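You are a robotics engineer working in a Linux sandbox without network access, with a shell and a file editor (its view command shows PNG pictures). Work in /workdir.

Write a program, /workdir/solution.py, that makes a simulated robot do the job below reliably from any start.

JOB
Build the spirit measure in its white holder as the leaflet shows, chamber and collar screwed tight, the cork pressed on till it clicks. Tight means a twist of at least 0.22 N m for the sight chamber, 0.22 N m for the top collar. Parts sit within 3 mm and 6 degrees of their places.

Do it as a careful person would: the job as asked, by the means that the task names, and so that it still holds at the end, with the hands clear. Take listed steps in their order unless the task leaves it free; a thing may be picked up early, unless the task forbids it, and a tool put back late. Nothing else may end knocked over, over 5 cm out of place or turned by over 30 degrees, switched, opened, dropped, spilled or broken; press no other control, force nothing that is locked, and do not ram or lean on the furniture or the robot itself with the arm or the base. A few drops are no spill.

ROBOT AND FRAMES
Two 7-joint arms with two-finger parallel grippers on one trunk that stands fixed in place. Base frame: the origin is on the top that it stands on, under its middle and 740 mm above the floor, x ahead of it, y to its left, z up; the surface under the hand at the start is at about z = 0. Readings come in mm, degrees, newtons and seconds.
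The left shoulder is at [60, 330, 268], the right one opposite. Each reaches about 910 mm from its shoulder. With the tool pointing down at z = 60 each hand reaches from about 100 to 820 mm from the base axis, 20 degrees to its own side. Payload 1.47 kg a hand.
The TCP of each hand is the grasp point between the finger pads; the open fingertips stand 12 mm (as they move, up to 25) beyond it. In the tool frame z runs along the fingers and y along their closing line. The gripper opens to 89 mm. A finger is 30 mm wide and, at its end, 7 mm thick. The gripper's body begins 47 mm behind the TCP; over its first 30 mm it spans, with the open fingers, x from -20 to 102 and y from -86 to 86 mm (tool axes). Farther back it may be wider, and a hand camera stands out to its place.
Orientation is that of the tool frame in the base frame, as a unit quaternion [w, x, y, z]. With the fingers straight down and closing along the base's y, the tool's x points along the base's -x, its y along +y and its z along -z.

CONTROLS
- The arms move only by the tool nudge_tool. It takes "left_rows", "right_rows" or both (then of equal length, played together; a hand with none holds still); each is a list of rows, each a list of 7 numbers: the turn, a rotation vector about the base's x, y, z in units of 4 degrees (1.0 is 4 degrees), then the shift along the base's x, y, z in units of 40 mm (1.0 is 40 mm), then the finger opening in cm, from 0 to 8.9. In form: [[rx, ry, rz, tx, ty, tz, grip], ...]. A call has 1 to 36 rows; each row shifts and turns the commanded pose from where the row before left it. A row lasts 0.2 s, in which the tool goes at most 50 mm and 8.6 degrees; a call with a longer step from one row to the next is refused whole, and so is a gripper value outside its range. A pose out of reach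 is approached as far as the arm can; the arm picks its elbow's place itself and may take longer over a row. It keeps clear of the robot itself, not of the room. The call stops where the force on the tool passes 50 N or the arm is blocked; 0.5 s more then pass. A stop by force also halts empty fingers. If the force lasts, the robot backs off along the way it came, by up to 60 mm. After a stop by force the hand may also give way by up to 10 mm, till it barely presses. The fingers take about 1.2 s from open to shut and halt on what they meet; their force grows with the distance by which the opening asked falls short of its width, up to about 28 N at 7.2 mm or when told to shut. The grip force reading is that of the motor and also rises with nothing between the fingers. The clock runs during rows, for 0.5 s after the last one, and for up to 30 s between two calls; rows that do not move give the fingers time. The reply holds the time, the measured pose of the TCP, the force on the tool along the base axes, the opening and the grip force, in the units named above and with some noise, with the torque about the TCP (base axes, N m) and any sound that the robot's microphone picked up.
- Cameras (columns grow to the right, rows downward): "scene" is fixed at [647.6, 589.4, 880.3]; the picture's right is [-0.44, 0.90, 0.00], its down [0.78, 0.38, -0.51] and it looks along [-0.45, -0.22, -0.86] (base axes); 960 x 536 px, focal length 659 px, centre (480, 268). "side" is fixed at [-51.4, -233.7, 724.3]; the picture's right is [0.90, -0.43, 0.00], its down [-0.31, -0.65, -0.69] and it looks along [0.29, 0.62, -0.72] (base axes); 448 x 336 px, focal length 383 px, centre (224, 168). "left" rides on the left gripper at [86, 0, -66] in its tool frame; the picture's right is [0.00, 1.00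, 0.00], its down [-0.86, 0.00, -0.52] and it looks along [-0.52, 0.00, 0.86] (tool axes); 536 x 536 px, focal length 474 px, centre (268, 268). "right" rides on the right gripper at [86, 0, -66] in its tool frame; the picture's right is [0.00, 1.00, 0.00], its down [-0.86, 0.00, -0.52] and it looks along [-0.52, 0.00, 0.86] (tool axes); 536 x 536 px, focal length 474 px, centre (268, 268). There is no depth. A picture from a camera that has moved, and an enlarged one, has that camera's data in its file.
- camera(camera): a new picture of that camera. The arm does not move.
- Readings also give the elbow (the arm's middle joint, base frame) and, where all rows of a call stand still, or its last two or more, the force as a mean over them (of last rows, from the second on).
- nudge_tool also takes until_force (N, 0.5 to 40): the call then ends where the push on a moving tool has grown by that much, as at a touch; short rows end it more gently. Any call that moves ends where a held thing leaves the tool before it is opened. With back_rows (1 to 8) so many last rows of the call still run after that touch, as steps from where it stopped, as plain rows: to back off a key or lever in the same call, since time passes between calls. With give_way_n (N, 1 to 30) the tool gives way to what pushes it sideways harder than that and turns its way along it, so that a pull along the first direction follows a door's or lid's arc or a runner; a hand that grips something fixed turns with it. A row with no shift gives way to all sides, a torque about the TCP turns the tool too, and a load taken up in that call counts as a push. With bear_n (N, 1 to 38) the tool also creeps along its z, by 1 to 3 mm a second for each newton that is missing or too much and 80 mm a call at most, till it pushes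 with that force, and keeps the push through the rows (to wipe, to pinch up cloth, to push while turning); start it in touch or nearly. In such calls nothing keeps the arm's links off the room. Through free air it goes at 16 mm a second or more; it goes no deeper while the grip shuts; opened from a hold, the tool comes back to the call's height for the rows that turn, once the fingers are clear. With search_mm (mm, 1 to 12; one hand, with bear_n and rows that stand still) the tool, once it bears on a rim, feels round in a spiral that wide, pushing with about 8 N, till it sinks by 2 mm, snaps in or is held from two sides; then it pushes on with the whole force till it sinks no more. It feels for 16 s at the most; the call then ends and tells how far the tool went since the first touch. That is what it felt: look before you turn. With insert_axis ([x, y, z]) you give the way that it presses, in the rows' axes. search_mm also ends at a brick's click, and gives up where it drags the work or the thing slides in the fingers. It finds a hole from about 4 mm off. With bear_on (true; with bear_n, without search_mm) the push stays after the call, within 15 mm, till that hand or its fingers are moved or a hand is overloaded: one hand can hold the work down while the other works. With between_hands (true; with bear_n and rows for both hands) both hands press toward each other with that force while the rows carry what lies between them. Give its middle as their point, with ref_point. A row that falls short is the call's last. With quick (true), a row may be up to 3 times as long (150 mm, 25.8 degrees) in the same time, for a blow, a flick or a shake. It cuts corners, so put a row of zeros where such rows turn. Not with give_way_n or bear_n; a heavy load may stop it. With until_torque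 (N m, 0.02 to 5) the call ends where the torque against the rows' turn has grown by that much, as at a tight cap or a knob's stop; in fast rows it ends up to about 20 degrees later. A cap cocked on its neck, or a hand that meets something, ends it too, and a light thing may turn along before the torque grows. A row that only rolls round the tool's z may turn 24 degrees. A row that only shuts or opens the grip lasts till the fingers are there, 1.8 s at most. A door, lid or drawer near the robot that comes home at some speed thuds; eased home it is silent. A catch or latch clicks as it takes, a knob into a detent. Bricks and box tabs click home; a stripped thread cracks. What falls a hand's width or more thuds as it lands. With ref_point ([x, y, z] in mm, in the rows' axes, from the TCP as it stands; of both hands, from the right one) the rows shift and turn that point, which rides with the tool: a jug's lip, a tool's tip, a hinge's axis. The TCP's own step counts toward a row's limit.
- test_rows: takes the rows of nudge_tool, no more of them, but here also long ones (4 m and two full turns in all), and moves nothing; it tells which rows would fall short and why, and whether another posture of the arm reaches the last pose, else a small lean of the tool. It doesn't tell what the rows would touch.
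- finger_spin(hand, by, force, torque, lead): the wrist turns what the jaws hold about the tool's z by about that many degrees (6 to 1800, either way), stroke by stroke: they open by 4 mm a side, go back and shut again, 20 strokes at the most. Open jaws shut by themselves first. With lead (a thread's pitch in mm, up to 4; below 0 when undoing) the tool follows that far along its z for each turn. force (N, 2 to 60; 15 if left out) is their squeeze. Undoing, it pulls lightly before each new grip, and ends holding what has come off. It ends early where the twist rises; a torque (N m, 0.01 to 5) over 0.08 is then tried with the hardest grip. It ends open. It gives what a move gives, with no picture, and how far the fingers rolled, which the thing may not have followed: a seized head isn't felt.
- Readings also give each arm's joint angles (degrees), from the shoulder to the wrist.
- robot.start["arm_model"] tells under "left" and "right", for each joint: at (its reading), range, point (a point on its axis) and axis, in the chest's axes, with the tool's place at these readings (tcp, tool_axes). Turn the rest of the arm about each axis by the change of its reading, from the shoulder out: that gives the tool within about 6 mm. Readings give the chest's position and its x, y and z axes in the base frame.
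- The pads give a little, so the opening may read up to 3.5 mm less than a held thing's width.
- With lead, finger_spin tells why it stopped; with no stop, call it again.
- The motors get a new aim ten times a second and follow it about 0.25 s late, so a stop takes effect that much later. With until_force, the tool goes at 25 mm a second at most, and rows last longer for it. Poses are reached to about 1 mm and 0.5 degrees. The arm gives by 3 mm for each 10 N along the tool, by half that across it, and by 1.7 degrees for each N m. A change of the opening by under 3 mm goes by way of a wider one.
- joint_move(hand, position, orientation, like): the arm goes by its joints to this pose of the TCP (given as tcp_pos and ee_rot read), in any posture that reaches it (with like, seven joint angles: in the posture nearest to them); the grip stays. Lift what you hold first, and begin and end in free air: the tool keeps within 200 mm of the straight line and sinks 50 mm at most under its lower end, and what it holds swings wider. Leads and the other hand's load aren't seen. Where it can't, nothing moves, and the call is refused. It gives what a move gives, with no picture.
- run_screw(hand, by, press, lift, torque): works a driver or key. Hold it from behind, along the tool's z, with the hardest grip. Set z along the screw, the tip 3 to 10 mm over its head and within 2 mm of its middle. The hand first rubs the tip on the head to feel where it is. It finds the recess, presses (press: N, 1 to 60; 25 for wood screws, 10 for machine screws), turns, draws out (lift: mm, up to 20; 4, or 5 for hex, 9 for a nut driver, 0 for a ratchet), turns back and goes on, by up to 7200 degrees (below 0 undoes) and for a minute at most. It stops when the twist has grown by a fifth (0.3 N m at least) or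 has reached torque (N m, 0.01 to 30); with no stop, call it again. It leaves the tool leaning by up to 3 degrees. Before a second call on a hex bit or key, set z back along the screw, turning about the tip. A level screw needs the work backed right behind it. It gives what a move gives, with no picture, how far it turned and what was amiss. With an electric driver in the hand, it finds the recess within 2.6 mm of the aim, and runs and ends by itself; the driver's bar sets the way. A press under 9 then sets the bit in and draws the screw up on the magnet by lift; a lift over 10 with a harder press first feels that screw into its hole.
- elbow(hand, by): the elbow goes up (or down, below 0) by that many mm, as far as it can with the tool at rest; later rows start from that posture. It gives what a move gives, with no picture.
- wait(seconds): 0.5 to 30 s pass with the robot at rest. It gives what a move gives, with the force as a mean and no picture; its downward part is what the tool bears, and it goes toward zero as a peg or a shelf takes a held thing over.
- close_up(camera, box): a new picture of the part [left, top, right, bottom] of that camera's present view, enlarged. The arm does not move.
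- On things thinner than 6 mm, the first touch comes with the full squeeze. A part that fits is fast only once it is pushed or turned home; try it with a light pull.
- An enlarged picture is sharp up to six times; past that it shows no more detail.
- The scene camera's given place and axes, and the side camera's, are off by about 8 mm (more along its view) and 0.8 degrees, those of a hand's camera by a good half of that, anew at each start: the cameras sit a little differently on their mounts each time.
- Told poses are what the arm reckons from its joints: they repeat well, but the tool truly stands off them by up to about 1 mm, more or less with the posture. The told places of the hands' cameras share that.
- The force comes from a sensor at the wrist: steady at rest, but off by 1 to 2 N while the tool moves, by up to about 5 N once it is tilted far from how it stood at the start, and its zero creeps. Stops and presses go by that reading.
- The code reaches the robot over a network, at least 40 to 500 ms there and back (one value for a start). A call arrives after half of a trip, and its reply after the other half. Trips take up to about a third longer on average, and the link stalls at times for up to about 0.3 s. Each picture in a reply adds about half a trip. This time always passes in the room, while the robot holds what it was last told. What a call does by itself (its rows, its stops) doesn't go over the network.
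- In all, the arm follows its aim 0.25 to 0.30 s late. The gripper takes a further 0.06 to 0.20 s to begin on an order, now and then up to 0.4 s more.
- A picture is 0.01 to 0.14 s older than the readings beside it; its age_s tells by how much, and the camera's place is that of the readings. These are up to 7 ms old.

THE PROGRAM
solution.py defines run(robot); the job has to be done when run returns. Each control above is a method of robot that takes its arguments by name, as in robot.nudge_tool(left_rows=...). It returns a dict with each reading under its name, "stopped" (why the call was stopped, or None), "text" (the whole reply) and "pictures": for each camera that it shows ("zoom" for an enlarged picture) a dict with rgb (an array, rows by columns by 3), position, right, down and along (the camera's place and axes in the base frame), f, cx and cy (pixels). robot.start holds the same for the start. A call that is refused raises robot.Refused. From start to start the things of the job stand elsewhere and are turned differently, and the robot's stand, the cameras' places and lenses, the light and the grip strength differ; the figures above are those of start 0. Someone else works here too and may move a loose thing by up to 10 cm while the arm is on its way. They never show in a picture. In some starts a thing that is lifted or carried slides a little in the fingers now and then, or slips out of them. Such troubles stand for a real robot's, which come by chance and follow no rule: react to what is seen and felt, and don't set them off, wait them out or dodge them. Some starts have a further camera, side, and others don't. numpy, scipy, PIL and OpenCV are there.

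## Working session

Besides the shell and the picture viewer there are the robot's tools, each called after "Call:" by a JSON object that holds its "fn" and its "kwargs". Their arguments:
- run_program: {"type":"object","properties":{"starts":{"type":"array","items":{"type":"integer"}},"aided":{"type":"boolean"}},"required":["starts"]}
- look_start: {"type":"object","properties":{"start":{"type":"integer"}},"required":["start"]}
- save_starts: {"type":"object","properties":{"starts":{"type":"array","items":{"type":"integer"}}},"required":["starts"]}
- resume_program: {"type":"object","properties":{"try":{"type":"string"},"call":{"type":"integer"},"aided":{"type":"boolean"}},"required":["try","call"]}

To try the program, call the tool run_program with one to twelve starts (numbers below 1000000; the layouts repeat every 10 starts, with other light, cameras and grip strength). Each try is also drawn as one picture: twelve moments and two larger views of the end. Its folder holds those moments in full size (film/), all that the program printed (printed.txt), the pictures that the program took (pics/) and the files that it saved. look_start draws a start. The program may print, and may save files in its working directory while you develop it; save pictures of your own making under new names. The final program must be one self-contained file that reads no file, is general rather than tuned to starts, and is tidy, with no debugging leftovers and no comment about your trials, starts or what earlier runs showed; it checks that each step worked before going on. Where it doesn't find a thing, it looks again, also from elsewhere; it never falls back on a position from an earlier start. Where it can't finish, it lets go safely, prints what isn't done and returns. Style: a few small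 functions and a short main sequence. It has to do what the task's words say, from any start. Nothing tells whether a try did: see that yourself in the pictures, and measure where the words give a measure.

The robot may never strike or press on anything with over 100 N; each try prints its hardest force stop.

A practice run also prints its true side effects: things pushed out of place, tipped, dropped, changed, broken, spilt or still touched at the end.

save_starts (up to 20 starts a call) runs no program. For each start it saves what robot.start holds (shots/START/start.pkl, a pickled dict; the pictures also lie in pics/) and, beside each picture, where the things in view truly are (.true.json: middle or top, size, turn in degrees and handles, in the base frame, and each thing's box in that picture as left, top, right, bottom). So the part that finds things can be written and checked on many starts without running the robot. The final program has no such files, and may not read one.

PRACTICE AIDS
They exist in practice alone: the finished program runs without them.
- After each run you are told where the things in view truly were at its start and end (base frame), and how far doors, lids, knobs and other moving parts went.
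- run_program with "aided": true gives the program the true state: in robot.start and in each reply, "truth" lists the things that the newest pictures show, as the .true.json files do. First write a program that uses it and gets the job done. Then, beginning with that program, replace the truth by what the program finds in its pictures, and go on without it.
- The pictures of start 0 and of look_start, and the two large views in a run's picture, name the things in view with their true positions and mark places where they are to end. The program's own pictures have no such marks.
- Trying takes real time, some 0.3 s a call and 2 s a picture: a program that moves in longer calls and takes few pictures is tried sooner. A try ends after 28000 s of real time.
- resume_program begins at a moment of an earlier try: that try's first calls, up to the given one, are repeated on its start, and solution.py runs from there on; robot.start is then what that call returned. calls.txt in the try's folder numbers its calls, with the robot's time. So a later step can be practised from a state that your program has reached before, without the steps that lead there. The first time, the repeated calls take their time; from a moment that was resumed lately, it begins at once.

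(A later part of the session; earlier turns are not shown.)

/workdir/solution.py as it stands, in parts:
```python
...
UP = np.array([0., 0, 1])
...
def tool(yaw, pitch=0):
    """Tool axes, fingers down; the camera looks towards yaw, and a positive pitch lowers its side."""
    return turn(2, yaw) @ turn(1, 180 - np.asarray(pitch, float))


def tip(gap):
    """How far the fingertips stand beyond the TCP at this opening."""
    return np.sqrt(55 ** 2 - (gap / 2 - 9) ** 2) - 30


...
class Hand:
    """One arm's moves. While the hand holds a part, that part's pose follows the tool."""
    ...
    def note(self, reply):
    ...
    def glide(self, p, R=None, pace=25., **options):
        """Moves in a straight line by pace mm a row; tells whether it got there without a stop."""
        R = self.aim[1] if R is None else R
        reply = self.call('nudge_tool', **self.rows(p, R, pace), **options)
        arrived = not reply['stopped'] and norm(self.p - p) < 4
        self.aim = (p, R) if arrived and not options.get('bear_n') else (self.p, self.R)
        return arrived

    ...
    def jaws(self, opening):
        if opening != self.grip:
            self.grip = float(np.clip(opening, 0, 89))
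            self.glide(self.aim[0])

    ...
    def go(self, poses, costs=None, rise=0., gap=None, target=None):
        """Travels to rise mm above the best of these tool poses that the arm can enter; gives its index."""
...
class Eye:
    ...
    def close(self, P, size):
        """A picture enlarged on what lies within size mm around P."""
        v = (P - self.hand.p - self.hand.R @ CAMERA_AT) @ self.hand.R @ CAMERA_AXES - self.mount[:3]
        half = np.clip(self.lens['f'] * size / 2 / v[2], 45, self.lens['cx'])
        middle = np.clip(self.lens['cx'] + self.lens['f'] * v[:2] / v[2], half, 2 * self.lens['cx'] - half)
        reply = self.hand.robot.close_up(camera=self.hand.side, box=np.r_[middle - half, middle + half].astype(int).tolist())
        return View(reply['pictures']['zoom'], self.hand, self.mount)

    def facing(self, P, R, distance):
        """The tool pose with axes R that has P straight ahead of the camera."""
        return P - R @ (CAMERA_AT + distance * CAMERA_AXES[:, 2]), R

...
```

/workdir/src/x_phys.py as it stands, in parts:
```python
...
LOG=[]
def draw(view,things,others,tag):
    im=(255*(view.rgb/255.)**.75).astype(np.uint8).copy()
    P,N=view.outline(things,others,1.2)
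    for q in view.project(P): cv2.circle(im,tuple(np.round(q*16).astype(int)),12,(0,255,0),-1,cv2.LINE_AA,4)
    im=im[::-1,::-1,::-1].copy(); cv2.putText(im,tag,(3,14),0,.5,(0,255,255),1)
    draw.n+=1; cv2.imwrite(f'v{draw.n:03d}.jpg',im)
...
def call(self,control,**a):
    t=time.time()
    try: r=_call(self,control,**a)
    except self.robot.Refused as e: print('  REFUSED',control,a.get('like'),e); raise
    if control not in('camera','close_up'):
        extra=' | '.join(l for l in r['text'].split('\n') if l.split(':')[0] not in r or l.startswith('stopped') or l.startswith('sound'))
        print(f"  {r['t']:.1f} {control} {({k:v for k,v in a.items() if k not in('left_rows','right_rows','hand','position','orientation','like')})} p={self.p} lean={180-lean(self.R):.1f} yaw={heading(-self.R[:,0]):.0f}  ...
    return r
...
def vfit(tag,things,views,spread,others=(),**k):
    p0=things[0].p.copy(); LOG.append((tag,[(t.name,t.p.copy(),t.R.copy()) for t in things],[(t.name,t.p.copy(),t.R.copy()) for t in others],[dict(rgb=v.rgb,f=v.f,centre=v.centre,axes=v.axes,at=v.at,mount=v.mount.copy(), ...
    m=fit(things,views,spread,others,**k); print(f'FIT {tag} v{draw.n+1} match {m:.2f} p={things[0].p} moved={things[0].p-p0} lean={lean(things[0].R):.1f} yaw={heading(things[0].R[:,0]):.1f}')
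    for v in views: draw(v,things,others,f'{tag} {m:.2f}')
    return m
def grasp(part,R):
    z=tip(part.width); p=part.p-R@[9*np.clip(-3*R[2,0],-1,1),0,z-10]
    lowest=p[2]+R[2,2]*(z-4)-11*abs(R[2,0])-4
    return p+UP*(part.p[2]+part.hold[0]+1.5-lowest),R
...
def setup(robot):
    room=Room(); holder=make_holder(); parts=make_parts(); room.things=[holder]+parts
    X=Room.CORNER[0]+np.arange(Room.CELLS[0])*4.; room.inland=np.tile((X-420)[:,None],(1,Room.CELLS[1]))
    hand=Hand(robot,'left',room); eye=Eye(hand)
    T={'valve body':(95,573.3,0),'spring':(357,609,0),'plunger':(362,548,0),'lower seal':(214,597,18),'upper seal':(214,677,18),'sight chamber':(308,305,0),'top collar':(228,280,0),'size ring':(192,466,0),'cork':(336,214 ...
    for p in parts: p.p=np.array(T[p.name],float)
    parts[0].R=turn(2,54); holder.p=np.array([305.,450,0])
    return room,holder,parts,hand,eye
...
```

View /workdir/pics/a.png

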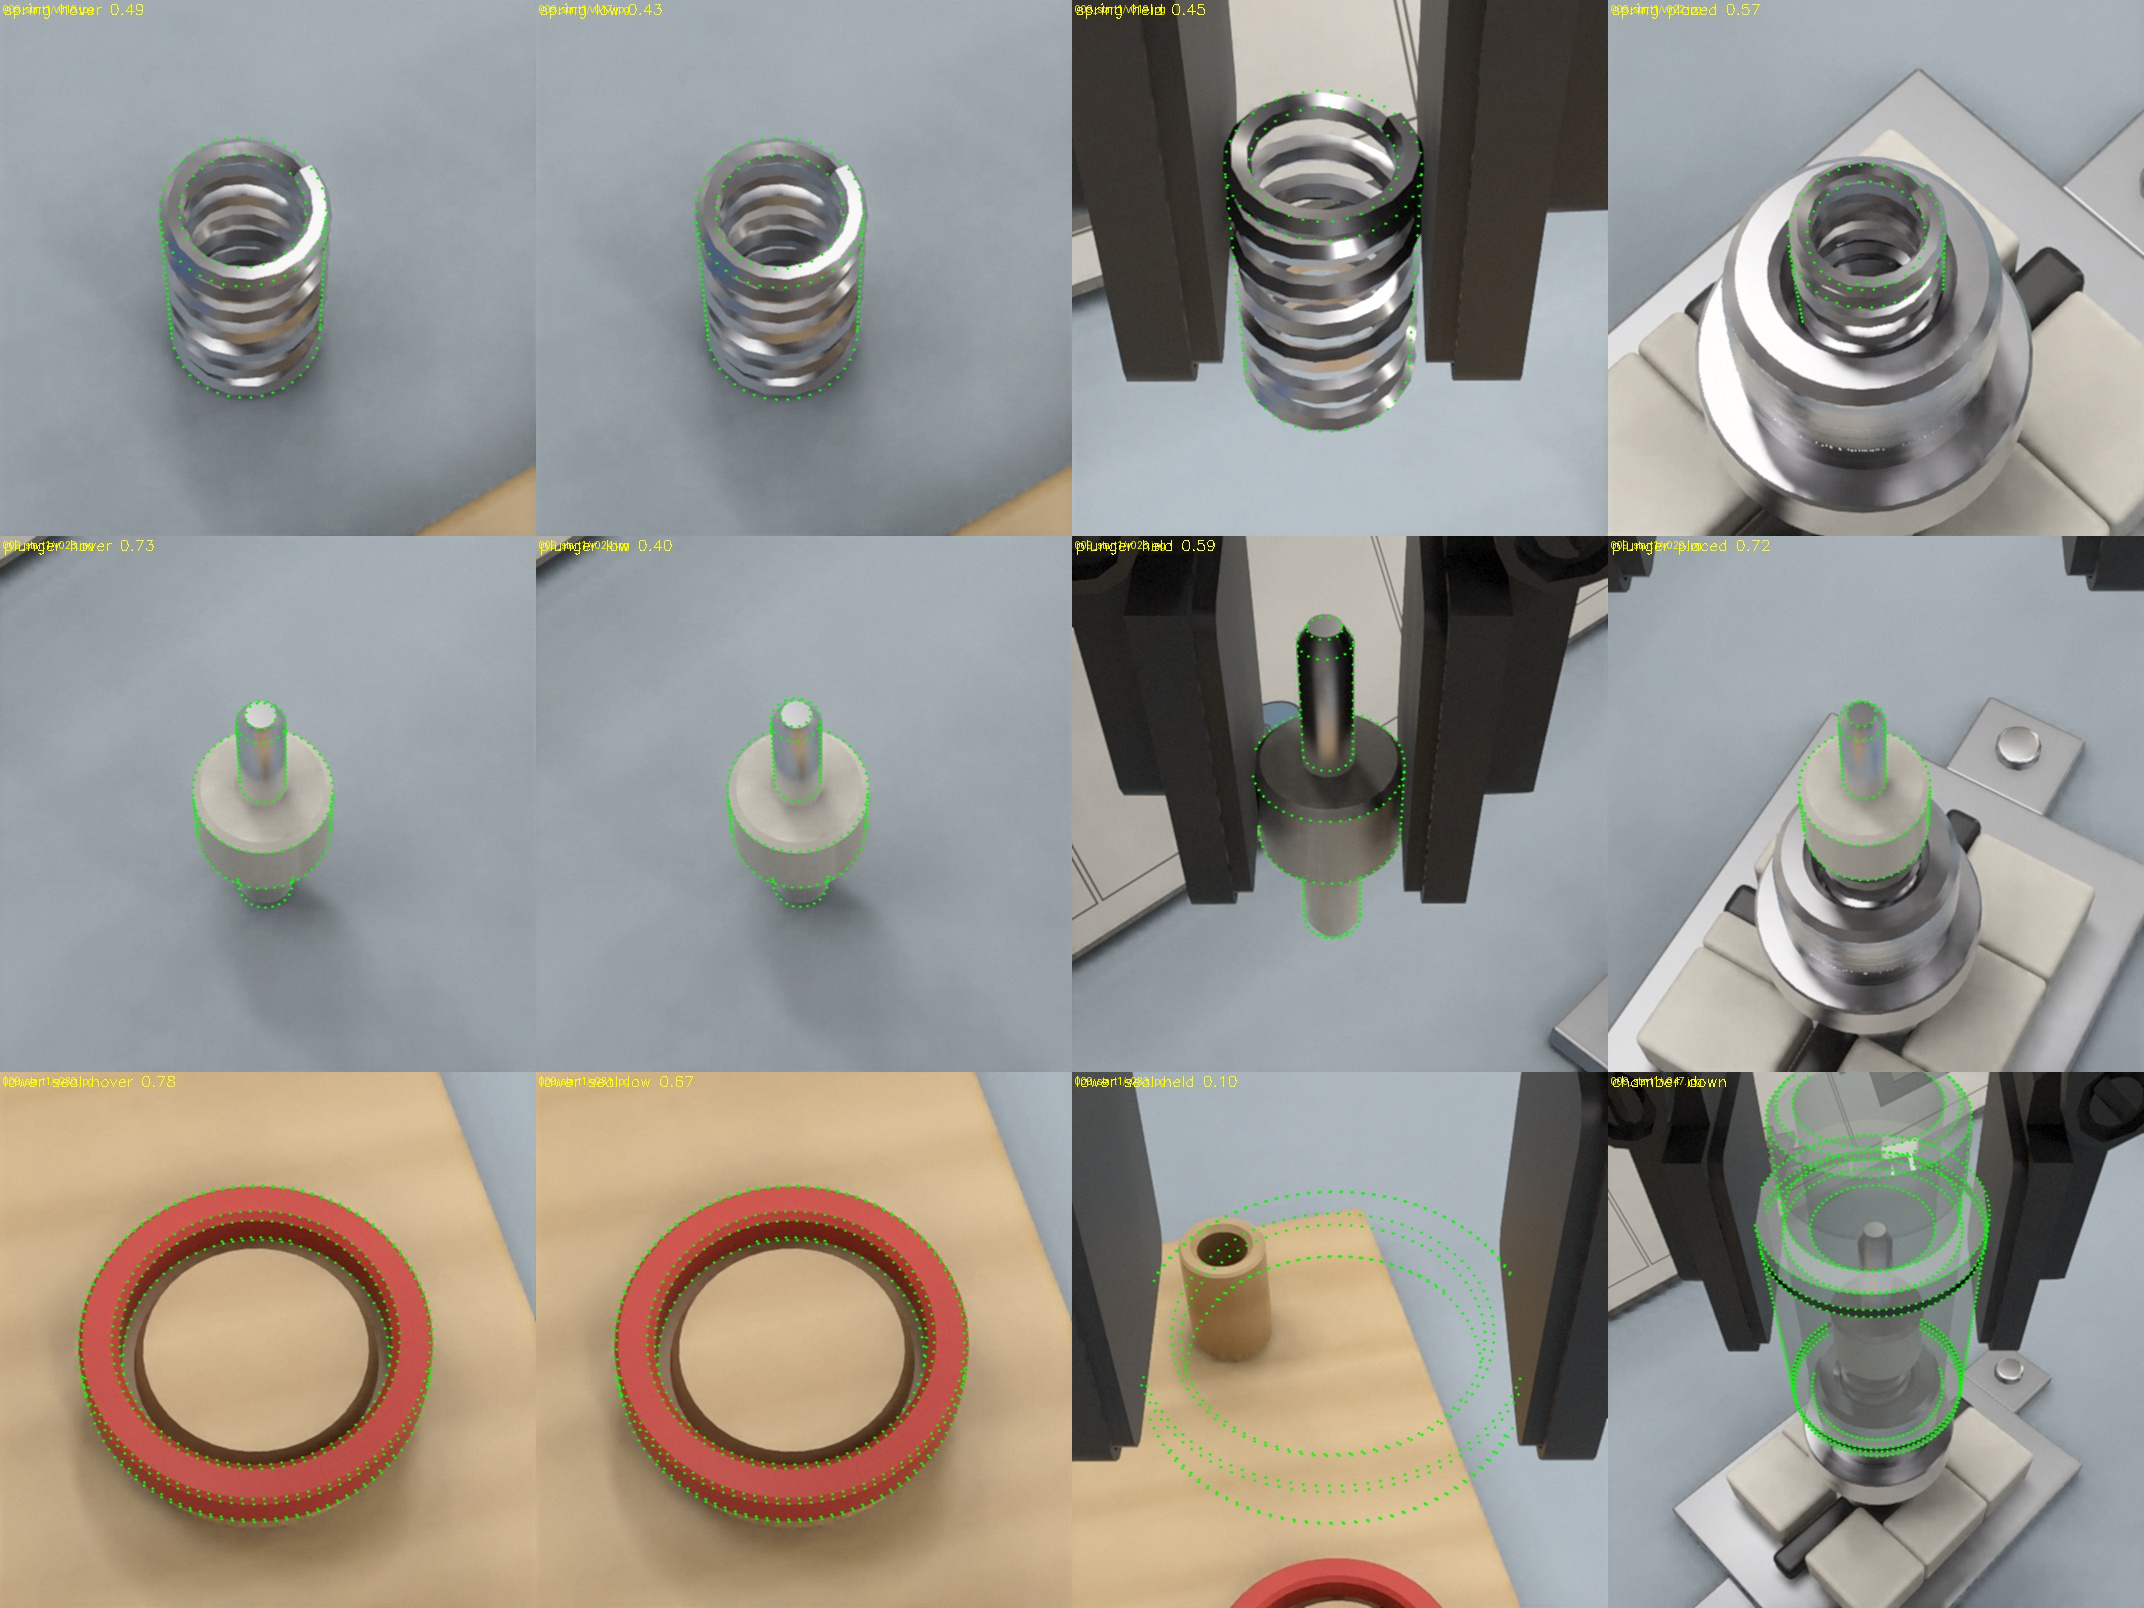

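```bash
cd /workdir; cat dev/e4.py; grep -n "" runs/006_start1/printed.txt | cut -c1-200 | tail -40
cat > src/y2.py <<'EOF'
def run(robot):
    room,holder,parts,hand,eye=setup(robot); D=[]
    try:
        right=Hand(robot,'right',room); right.go([(np.array([330.,-520,400]),tool(y)) for y in (90,120,150,180)]); hand.note(right.call('wait',seconds=.5))
        p0,R0=eye.facing(holder.p+UP*10,tool(-60),190); hand.go([(p0,R0)]); rng=np.random.default_rng(0)
        for k in range(16):
            if k<12: hand.glide(p0+rng.normal(size=3)*(6 if k<8 else .7),R0)
            else: hand.glide(p0+UP*10*(k%2),R0)
            z=robot.close_up(camera='left',box=[70,70,466,466])['pictures']['zoom']; D.append((z,hand.p,hand.R,hand.aim,hand.q))
        pickle.dump(D,open('noise.pkl','wb'))
        eye.mount[:]=[-2.43,1.39,1.3,-.35,-.27,.32]
        part=parts[3]; R=tool(-15); hand.jaws(56); hand.go([grasp(part,R)],None,60,56,part)
        for low,sq in ((1,3),(1,5),(-2,3),(-2,5),(1,8),(1,2)):
            part.p=np.array([214,597.3,18]); part.R=np.eye(3)
            vfit('seal',[part],[eye.close(part.middle,60)],[2,2,.1,0,0,0])
            p=part.p+UP*(low+tip(36)); hand.glide(p,R,6,until_force=4); hand.jaws(39.2-sq); hand.call('wait',seconds=.5)
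            draw(eye.close(part.middle,70),[part],[],f'grip {low} {sq}')
            hand.glide(p+UP*3,pace=1); hand.glide(p+UP*15,pace=3); part.p=part.p+UP*15
            draw(eye.close(part.middle,80),[part],[],f'lift {low} {sq}')
            hand.glide(p+UP*.5,pace=3); hand.jaws(56); hand.glide(p+UP*30)
    finally:
        pickle.dump(LOG,open('log.pkl','wb'))
EOF
cat src/[a-f]_*.py src/x_phys.py src/y2.py > solution.py
```

```text
def run(robot):
    b=Bot(robot); A=Arm(robot.start,'left'); B=Arm(robot.start,'right')
    T={t['name']:np.array(t['centre']) for t in robot.start['truth']}
    # right camera looks along +y, level
    Rr=tool(90,59); cam=np.array([330,60,230.]); 
    jmove(b,B,'right',cam-Rr.apply([86,0,-66]),Rr)
    S=np.array([330,330,230.])
    jmove(b,A,'left',S,tool(0))
    for yaw in (0,-90):
        jmove(b,A,'left',S,tool(yaw))
        for g in (89,45,0) if yaw==-90 else (89,):
            b.jaws(g); b.zoom('right',S+[0,0,60],260,'grip%d_%d'%(yaw,g))
    b.zoom('right',S,60,'tips')
    jmove(b,A,'left',S,tool(0)); b.zoom('right',S,60,'tips')
    b.pic('left','shut')
    for name,z,w in (('valve spring',20,15),('plunger',44,6),('chamber seal',30,39),('size ring',15,44),('bottle cork',22,22),('top collar',48,12),('sight chamber',62,29),('valve body',55,29)):
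        P=np.array([*T[name][:2],z]); R=tool(0 if name!='valve body' else 60)
        b.jaws(w+25)
        jmove(b,A,'left',P+[0,0,120],R,also=P)
        b.go(P+[0,0,30],R); b.go(P,R,step=10)
        for d in ((1,2,3,5,8) if name in('chamber seal','valve spring') else (8,)):
            b.jaws(w+4); b.jaws(max(0,w-d))
            if name=='chamber seal': b.zoom('left',P-[0,0,9],70,name+' squeeze %d'%d)
        if name=='chamber seal': b.jaws(w+4); b.jaws(w-2)
        b.go(P+[0,0,120],R,step=20)
        b.zoom('left',b.pose()[0]-[0,0,z/2],80,name+' hand')
        jmove(b,A,'left',S,tool(0))
        b.zoom('right',S-[0,0,z/2-3],80,name+' side')
        jmove(b,A,'left',S+[0,40,0],tool(-90,65))
        b.zoom('right',S+[0,20,-8],70,name+' under')
        jmove(b,A,'left',P+[0,0,120],R,also=P)
        b.go(P+[0,0,10],R); b.go(P,R,step=3); b.jaws(w+20); b.go(P+[0,0,120],R)
    b.save()
131:go left [228. 280.  58.] -> [250.4 282.7  84. ] rot err 3.78 stopped in row 9 (left hand): the force on the tool passed its limit at 72 N (the readings are from after the stop); the commanded pose
132:go left [228. 280.  48.] -> [250.1 278.4  83.9] rot err 3.78 stopped in row 9 (left hand): the force on the tool passed its limit at 59 N (the readings are from after the stop); the commanded pose
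133:jaws 32 31.6 0.1 [-0.4, 0.0, -0.4] None
134:go left [228. 280. 168.] -> [229.  280.5 167.5] rot err 0.47 None F [-0.6, 0.4, -0.4] gap 31.6 q [114.9, -72.3, -51.6, 159.0, 131.2, -85.6, 98.4] []
135:jaws 54 53.6 0.0 [-0.5, 0.2, -0.6] None
136:jm left [308. 305. 182.] [101. -49. -63. 141. 135. -73.  65.] [98.7, -45.6, -63.5, 140.3, 137.4, -70.6, 61.5] None cost 3.6
137:go left [308. 305.  92.] -> [307.9 304.9  92.2] rot err 0.28 None F [-0.2, 0.2, 0.0] gap 53.6 q [105.9, -40.9, -78.7, 148.1, 128.2, -55.1, 66.9] []
138:go left [308. 305.  62.] -> [307.1 304.6  61.6] rot err 0.58 None F [-0.4, 0.0, -0.2] gap 53.6 q [110.1, -39.2, -85.6, 150.1, 124.2, -49.2, 69.0] []
139:jaws 33 32.8 0.0 [-0.4, 0.2, -0.1] None
140:jaws 21 20.8 0.1 [-0.6, 0.1, 0.0] None
141:go left [308. 305. 182.] -> [308.4 304.7 182.3] rot err 0.26 None F [-0.5, 0.1, -0.5] gap 20.8 q [98.6, -45.1, -63.5, 140.2, 137.7, -70.3, 61.2] []
142:jm left [330. 330. 230.] [ 94. -43. -62. 131. 142. -76.  50.] [91.9, -40.0, -62.5, 130.1, 143.9, -74.4, 47.1] None cost 0.2
143:jm left [556. 410. 250.] [ 74. -38. -67. 134. 103. -21.  50.] [74.3, -38.7, -67.7, 133.0, 104.4, -22.1, 48.1] None cost 1.2
144:jm left [560. 396. 302.] [ 55. -36. -72. 137.  63.  32.  52.] [54.6, -35.0, -71.8, 137.1, 63.8, 32.6, 51.4] None cost 1.2
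145:jm left [330. 370. 230.] [ 37. -34. -77. 141.  22.  85.  55.] [36.7, -35.0, -76.8, 141.0, 21.6, 84.3, 55.0] None cost 1.2
146:jm left [542. 356. 282.] [ 57. -38. -72. 141.  61.  33.  57.] [56.1, -36.2, -71.9, 140.5, 62.2, 34.7, 55.6] None cost 4.3
147:jm left [536. 345. 214.] [ 77. -41. -68. 141. 100. -18.  58.] [77.0, -40.6, -67.8, 140.1, 101.3, -17.7, 56.7] None cost 4.3
148:jm left [308. 305. 182.] [ 98. -44. -63. 140. 139. -69.  60.] [95.0, -40.6, -62.5, 140.0, 140.8, -67.1, 56.8] None cost 4.3
149:go left [308. 305.  72.] -> [307.4 305.4  71.9] rot err 0.51 None F [-0.9, 0.1, -0.1] gap 20.8 q [108.4, -33.7, -85.3, 147.8, 131.7, -47.3, 61.6] []
150:go left [308. 305.  62.] -> [308.4 305.5  61.9] rot err 0.36 None F [-0.5, 0.1, -0.4] gap 20.8 q [111.0, -32.4, -88.0, 148.6, 130.1, -44.9, 63.4] []
151:jaws 49 48.8 0.0 [-0.6, 0.1, -0.4] None
152:go left [308. 305. 182.] -> [308.3 304.9 181.9] rot err 0.47 None F [-0.5, 0.1, -0.4] gap 48.8 q [94.8, -40.8, -62.8, 139.7, 141.1, -66.9, 56.2] []
153:jaws 54 53.6 0.1 [-0.7, 0.1, -0.5] None
154:jm left [258. 483. 179.] [ 54. -43. -64. 140. 139. -68.  46.] [52.0, -41.2, -63.6, 140.0, 140.5, -66.8, 43.1] None cost 3.6
155:jm left [ 99. 578. 175.] [ 12. -45. -65. 141. 137. -69.  35.] [11.1, -43.8, -64.7, 140.5, 138.0, -68.2, 32.9] None cost 3.6
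156:go left [ 99. 578.  85.] -> [ 99.3 577.8  84.7] rot err 0.26 None F [-0.5, -0.1, -0.3] gap 53.6 q [20.3, -38.3, -81.2, 147.9, 128.9, -52.3, 38.7] []
157:go left [ 99. 578.  55.] -> [ 99.4 578.   54.7] rot err 0.26 None F [-0.6, 0.1, -0.2] gap 53.6 q [25.9, -36.4, -88.9, 149.5, 125.0, -46.8, 41.7] []
158:jaws 33 37.6 12.2 [-0.7, 0.4, 0.2] None
159:jaws 21 37.6 27.3 [-0.5, 0.1, -0.1] None
160:go left [ 99. 578. 175.] -> [ 99.4 577.9 174.9] rot err 0.15 None F [-0.9, 0.3, -1.0] gap 37.6 q [10.8, -42.6, -64.6, 140.4, 138.8, -67.5, 32.0] []
161:jm left [256. 501. 203.] [ 47. -36. -63. 134. 146. -68.  34.] [45.5, -34.6, -62.9, 134.1, 147.0, -67.5, 31.6] None cost 0.4
162:jm left [330. 330. 230.] [ 82. -29. -61. 128. 153. -69.  35.] [81.0, -27.6, -60.8, 128.3, 154.1, -68.2, 33.1] None cost 0.4
163:jm left [551. 445. 249.] [ 65. -28. -65. 132. 111. -16.  39.] [65.0, -27.6, -65.2, 132.6, 110.7, -16.4, 39.6] None cost 1.2
164:jm refused [ 50. -28. -70. 136.  69.  35.  44.] it found no way there; nothing moved
165:jm refused [ 34. -28. -75. 140.  26.  87.  50.] it found no way there; nothing moved
166:jm left [ 99. 578. 175.] [ 12. -45. -65. 141. 137. -69.  35.] [11.4, -44.1, -64.5, 140.7, 137.7, -68.4, 33.4] None cost 3.8
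167:go left [ 99. 578.  65.] -> [ 99.1 578.8  64.8] rot err 0.27 None F [-0.4, 0.1, -0.3] gap 37.6 q [23.6, -36.6, -86.2, 148.9, 126.7, -48.1, 39.8] []
168:go left [ 99. 578.  55.] -> [ 99.  577.6  55.4] rot err 0.27 None F [-0.7, 0.1, -1.0] gap 37.6 q [25.4, -36.0, -88.6, 149.6, 125.4, -46.3, 41.0] []
169:jaws 49 48.4 0.0 [-0.5, 0.0, -0.2] None
170:go left [ 99. 578. 175.] -> [ 99.2 578.3 174.6] rot err 0.15 None F [-0.6, -0.1, -0.5] gap 48.4 q [11.0, -43.0, -64.5, 140.6, 138.2, -67.7, 32.9] []
```

Call:
{"fn": "run_program", "kwargs": {"starts": [1], "aided": true}}

```text
start 1: the program ran to its end; ended at 136 s after 106 calls; force stops 0; side effects: none; picture: runs/010_start1/film.png
truly, at the start (base frame, mm): valve body middle [99.0, 578.0, 30.0], turned -36.0 degrees; valve spring middle [357.0, 609.0, 13.0], turned -84.0 degrees; plunger middle [362.0, 548.0, 25.0], turned 141.0 degrees; chamber seal middle [214.0, 677.0, 21.0], turned 0.0 degrees; chamber seal middle [214.0, 597.0, 21.0], turned 0.0 degrees; size ring middle [192.0, 466.0, 6.0], turned 9.0 degrees; sight chamber middle [308.0, 305.0, 34.0], turned -45.0 degrees; top collar middle [228.0, 280.0, 27.0], turned 27.0 degrees; bottle cork middle [336.0, 214.0, 13.0], turned -36.0 degrees; shaker leaflet middle [559.0, -130.0, 133.0], turned -90.0 degrees; shaker mat middle [255.0, 85.0, 3.0], turned -90.0 degrees; drying board middle [254.0, 637.0, 16.0], turned -90.0 degrees; small shaker middle [250.0, -103.0, 68.0], turned -90.0 degrees; linen organiser middle [152.0, 960.0, 18.0], turned -180.0 degrees; divider middle [380.0, 795.0, 34.0], turned 180.0 degrees; measure leaflet middle [522.0, 441.0, 133.0], turned -94.0 degrees
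truly, at the end (base frame, mm): valve body middle [99.0, 578.0, 30.0], turned -36.0 degrees; valve spring middle [357.0, 609.0, 13.0], turned -84.0 degrees; plunger middle [362.0, 548.0, 25.0], turned 141.0 degrees; chamber seal middle [216.0, 678.0, 21.0], turned -1.0 degrees; chamber seal middle [213.0, 593.0, 21.0], turned -4.0 degrees; size ring middle [192.0, 466.0, 6.0], turned 9.0 degrees; sight chamber middle [308.0, 305.0, 34.0], turned -45.0 degrees; top collar middle [228.0, 280.0, 27.0], turned 27.0 degrees; bottle cork middle [336.0, 214.0, 13.0], turned -36.0 degrees; drying board middle [255.0, 638.0, 16.0], turned -91.0 degrees; divider middle [380.0, 795.0, 34.0], turned 180.0 degrees; divider rest middle [380.0, 795.0, 10.0], turned 180.0 degrees; measure leaflet middle [522.0, 441.0, 133.0], turned -94.0 degrees; straw cup middle [513.0, 800.0, 35.0], turned 0.0 degrees; linen organiser middle [152.0, 960.0, 18.0], turned -180.0 degrees; grip block middle [335.0, -330.0, 61.0], turned -90.0 degrees
 {} p=[215.3 598.7  43.8] lean=0.3 yaw=-15 gap=31.2 g=0.0 F=[-0.1  0.   0.8] T=[-0.05  0.03 -0.01]   
  110.9 wait {'seconds': 0.5} p=[215.3 598.7  43.8] lean=0.3 yaw=-15 gap=31.2 g=0.3 F=[ 0.  -0.3  0.5] T=[-0.03  0.03  0.  ]   
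   pic at [132.2 621.2 109.3] minus tcp-derived [ 0.05 -0.18 -0.26] rot [ 0.1  -0.04 -0.11] aim err [-0.69  0.38  0.55]
  113.1 nudge_tool {} p=[215.3 599.   47. ] lean=0.2 yaw=-15 gap=31.2 g=0.0 F=[-0.1  0.2 -0.2] T=[-0.04 -0.02 -0.01]   
  114.9 nudge_tool {} p=[215.7 598.9  58.1] lean=0.3 yaw=-15 gap=31.2 g=0.2 F=[-0.1  0.5  0.1] T=[-0.07 -0.01 -0.01]   
   pic at [132.6 621.4 123.9] minus tcp-derived [ 0.08 -0.16  0.08] rot [ 0.12 -0.08 -0.12] aim err [-0.29  0.58 -0.15]
  117.4 nudge_tool {} p=[216.  599.   44.1] lean=0.3 yaw=-15 gap=31.2 g=0.0 F=[ 0.7 -0.3  1.2] T=[-0.07  0.    0.01]   
  119.0 nudge_tool {} p=[215.7 599.   44. ] lean=0.3 yaw=-15 gap=56.4 g=0.0 F=[-0.1  0.3 -0.3] T=[-0.04 -0.01 -0.01]   
  120.3 nudge_tool {} p=[215.7 599.3  73.5] lean=0.3 yaw=-15 gap=56.4 g=0.2 F=[ 0.2  0.3 -0.6] T=[-0.04  0.03 -0.01]   
   pic at [132.8 621.8 139.2] minus tcp-derived [ 0.32 -0.13  0.01] rot [ 0.09 -0.09 -0.07] aim err [-0.29  0.98  0.25]
FIT seal v16 match 0.27 p=[215.35 597.94  17.99] moved=[ 1.35  0.64 -0.01] lean=0.0 yaw=0.0
  123.3 nudge_tool {'until_force': 4} p=[214.9 598.6  43.2] lean=0.3 yaw=-15 gap=56.4 g=0.0 F=[-0.2  0.1  0.1] T=[-0.03 -0.03 -0.01]   
  124.8 nudge_tool {} p=[214.8 598.5  43.3] lean=0.3 yaw=-15 gap=37.2 g=0.1 F=[ 0.2  0.2 -0.2] T=[-0.04  0.04  0.  ]   
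  126.2 wait {'seconds': 0.5} p=[214.9 598.6  43.3] lean=0.3 yaw=-15 gap=37.2 g=0.1 F=[-0.2  0.4  0.1] T=[-0.06 -0.03 -0.01]   
   pic at [131.8 620.7 108.7] minus tcp-derived [ 0.07 -0.58 -0.33] rot [ 0.17 -0.19 -0.09] aim err [-0.45  0.66  0.05]
  128.4 nudge_tool {} p=[214.9 598.4  46.7] lean=0.3 yaw=-15 gap=37.2 g=0.1 F=[ 0.1  0.2 -0.3] T=[-0.03  0.02 -0.02]   
  130.2 nudge_tool {} p=[214.8 598.   57.9] lean=0.3 yaw=-15 gap=37.2 g=0.0 F=[-0.3  0.5 -0.1] T=[-0.08 -0.04 -0.01]   
   pic at [131.6 620.5 123.7] minus tcp-derived [-0.03 -0.19  0.08] rot [ 0.05 -0.06 -0.09] aim err [-0.55  0.06 -0.35]
  132.8 nudge_tool {} p=[215.  598.6  44.1] lean=0.3 yaw=-15 gap=37.2 g=0.0 F=[0.2 0.4 0.1] T=[-0.06  0.02  0.  ]   
  134.4 nudge_tool {} p=[214.9 598.3  44. ] lean=0.2 yaw=-15 gap=56.4 g=0.1 F=[0.  0.2 0. ] T=[-0.03  0.01  0.  ]   
  135.8 nudge_tool {} p=[214.7 598.4  73.9] lean=0.3 yaw=-15 gap=56.4 g=0.0 F=[ 0.1  0.4 -0.4] T=[-0.06  0.01 -0.02]
```

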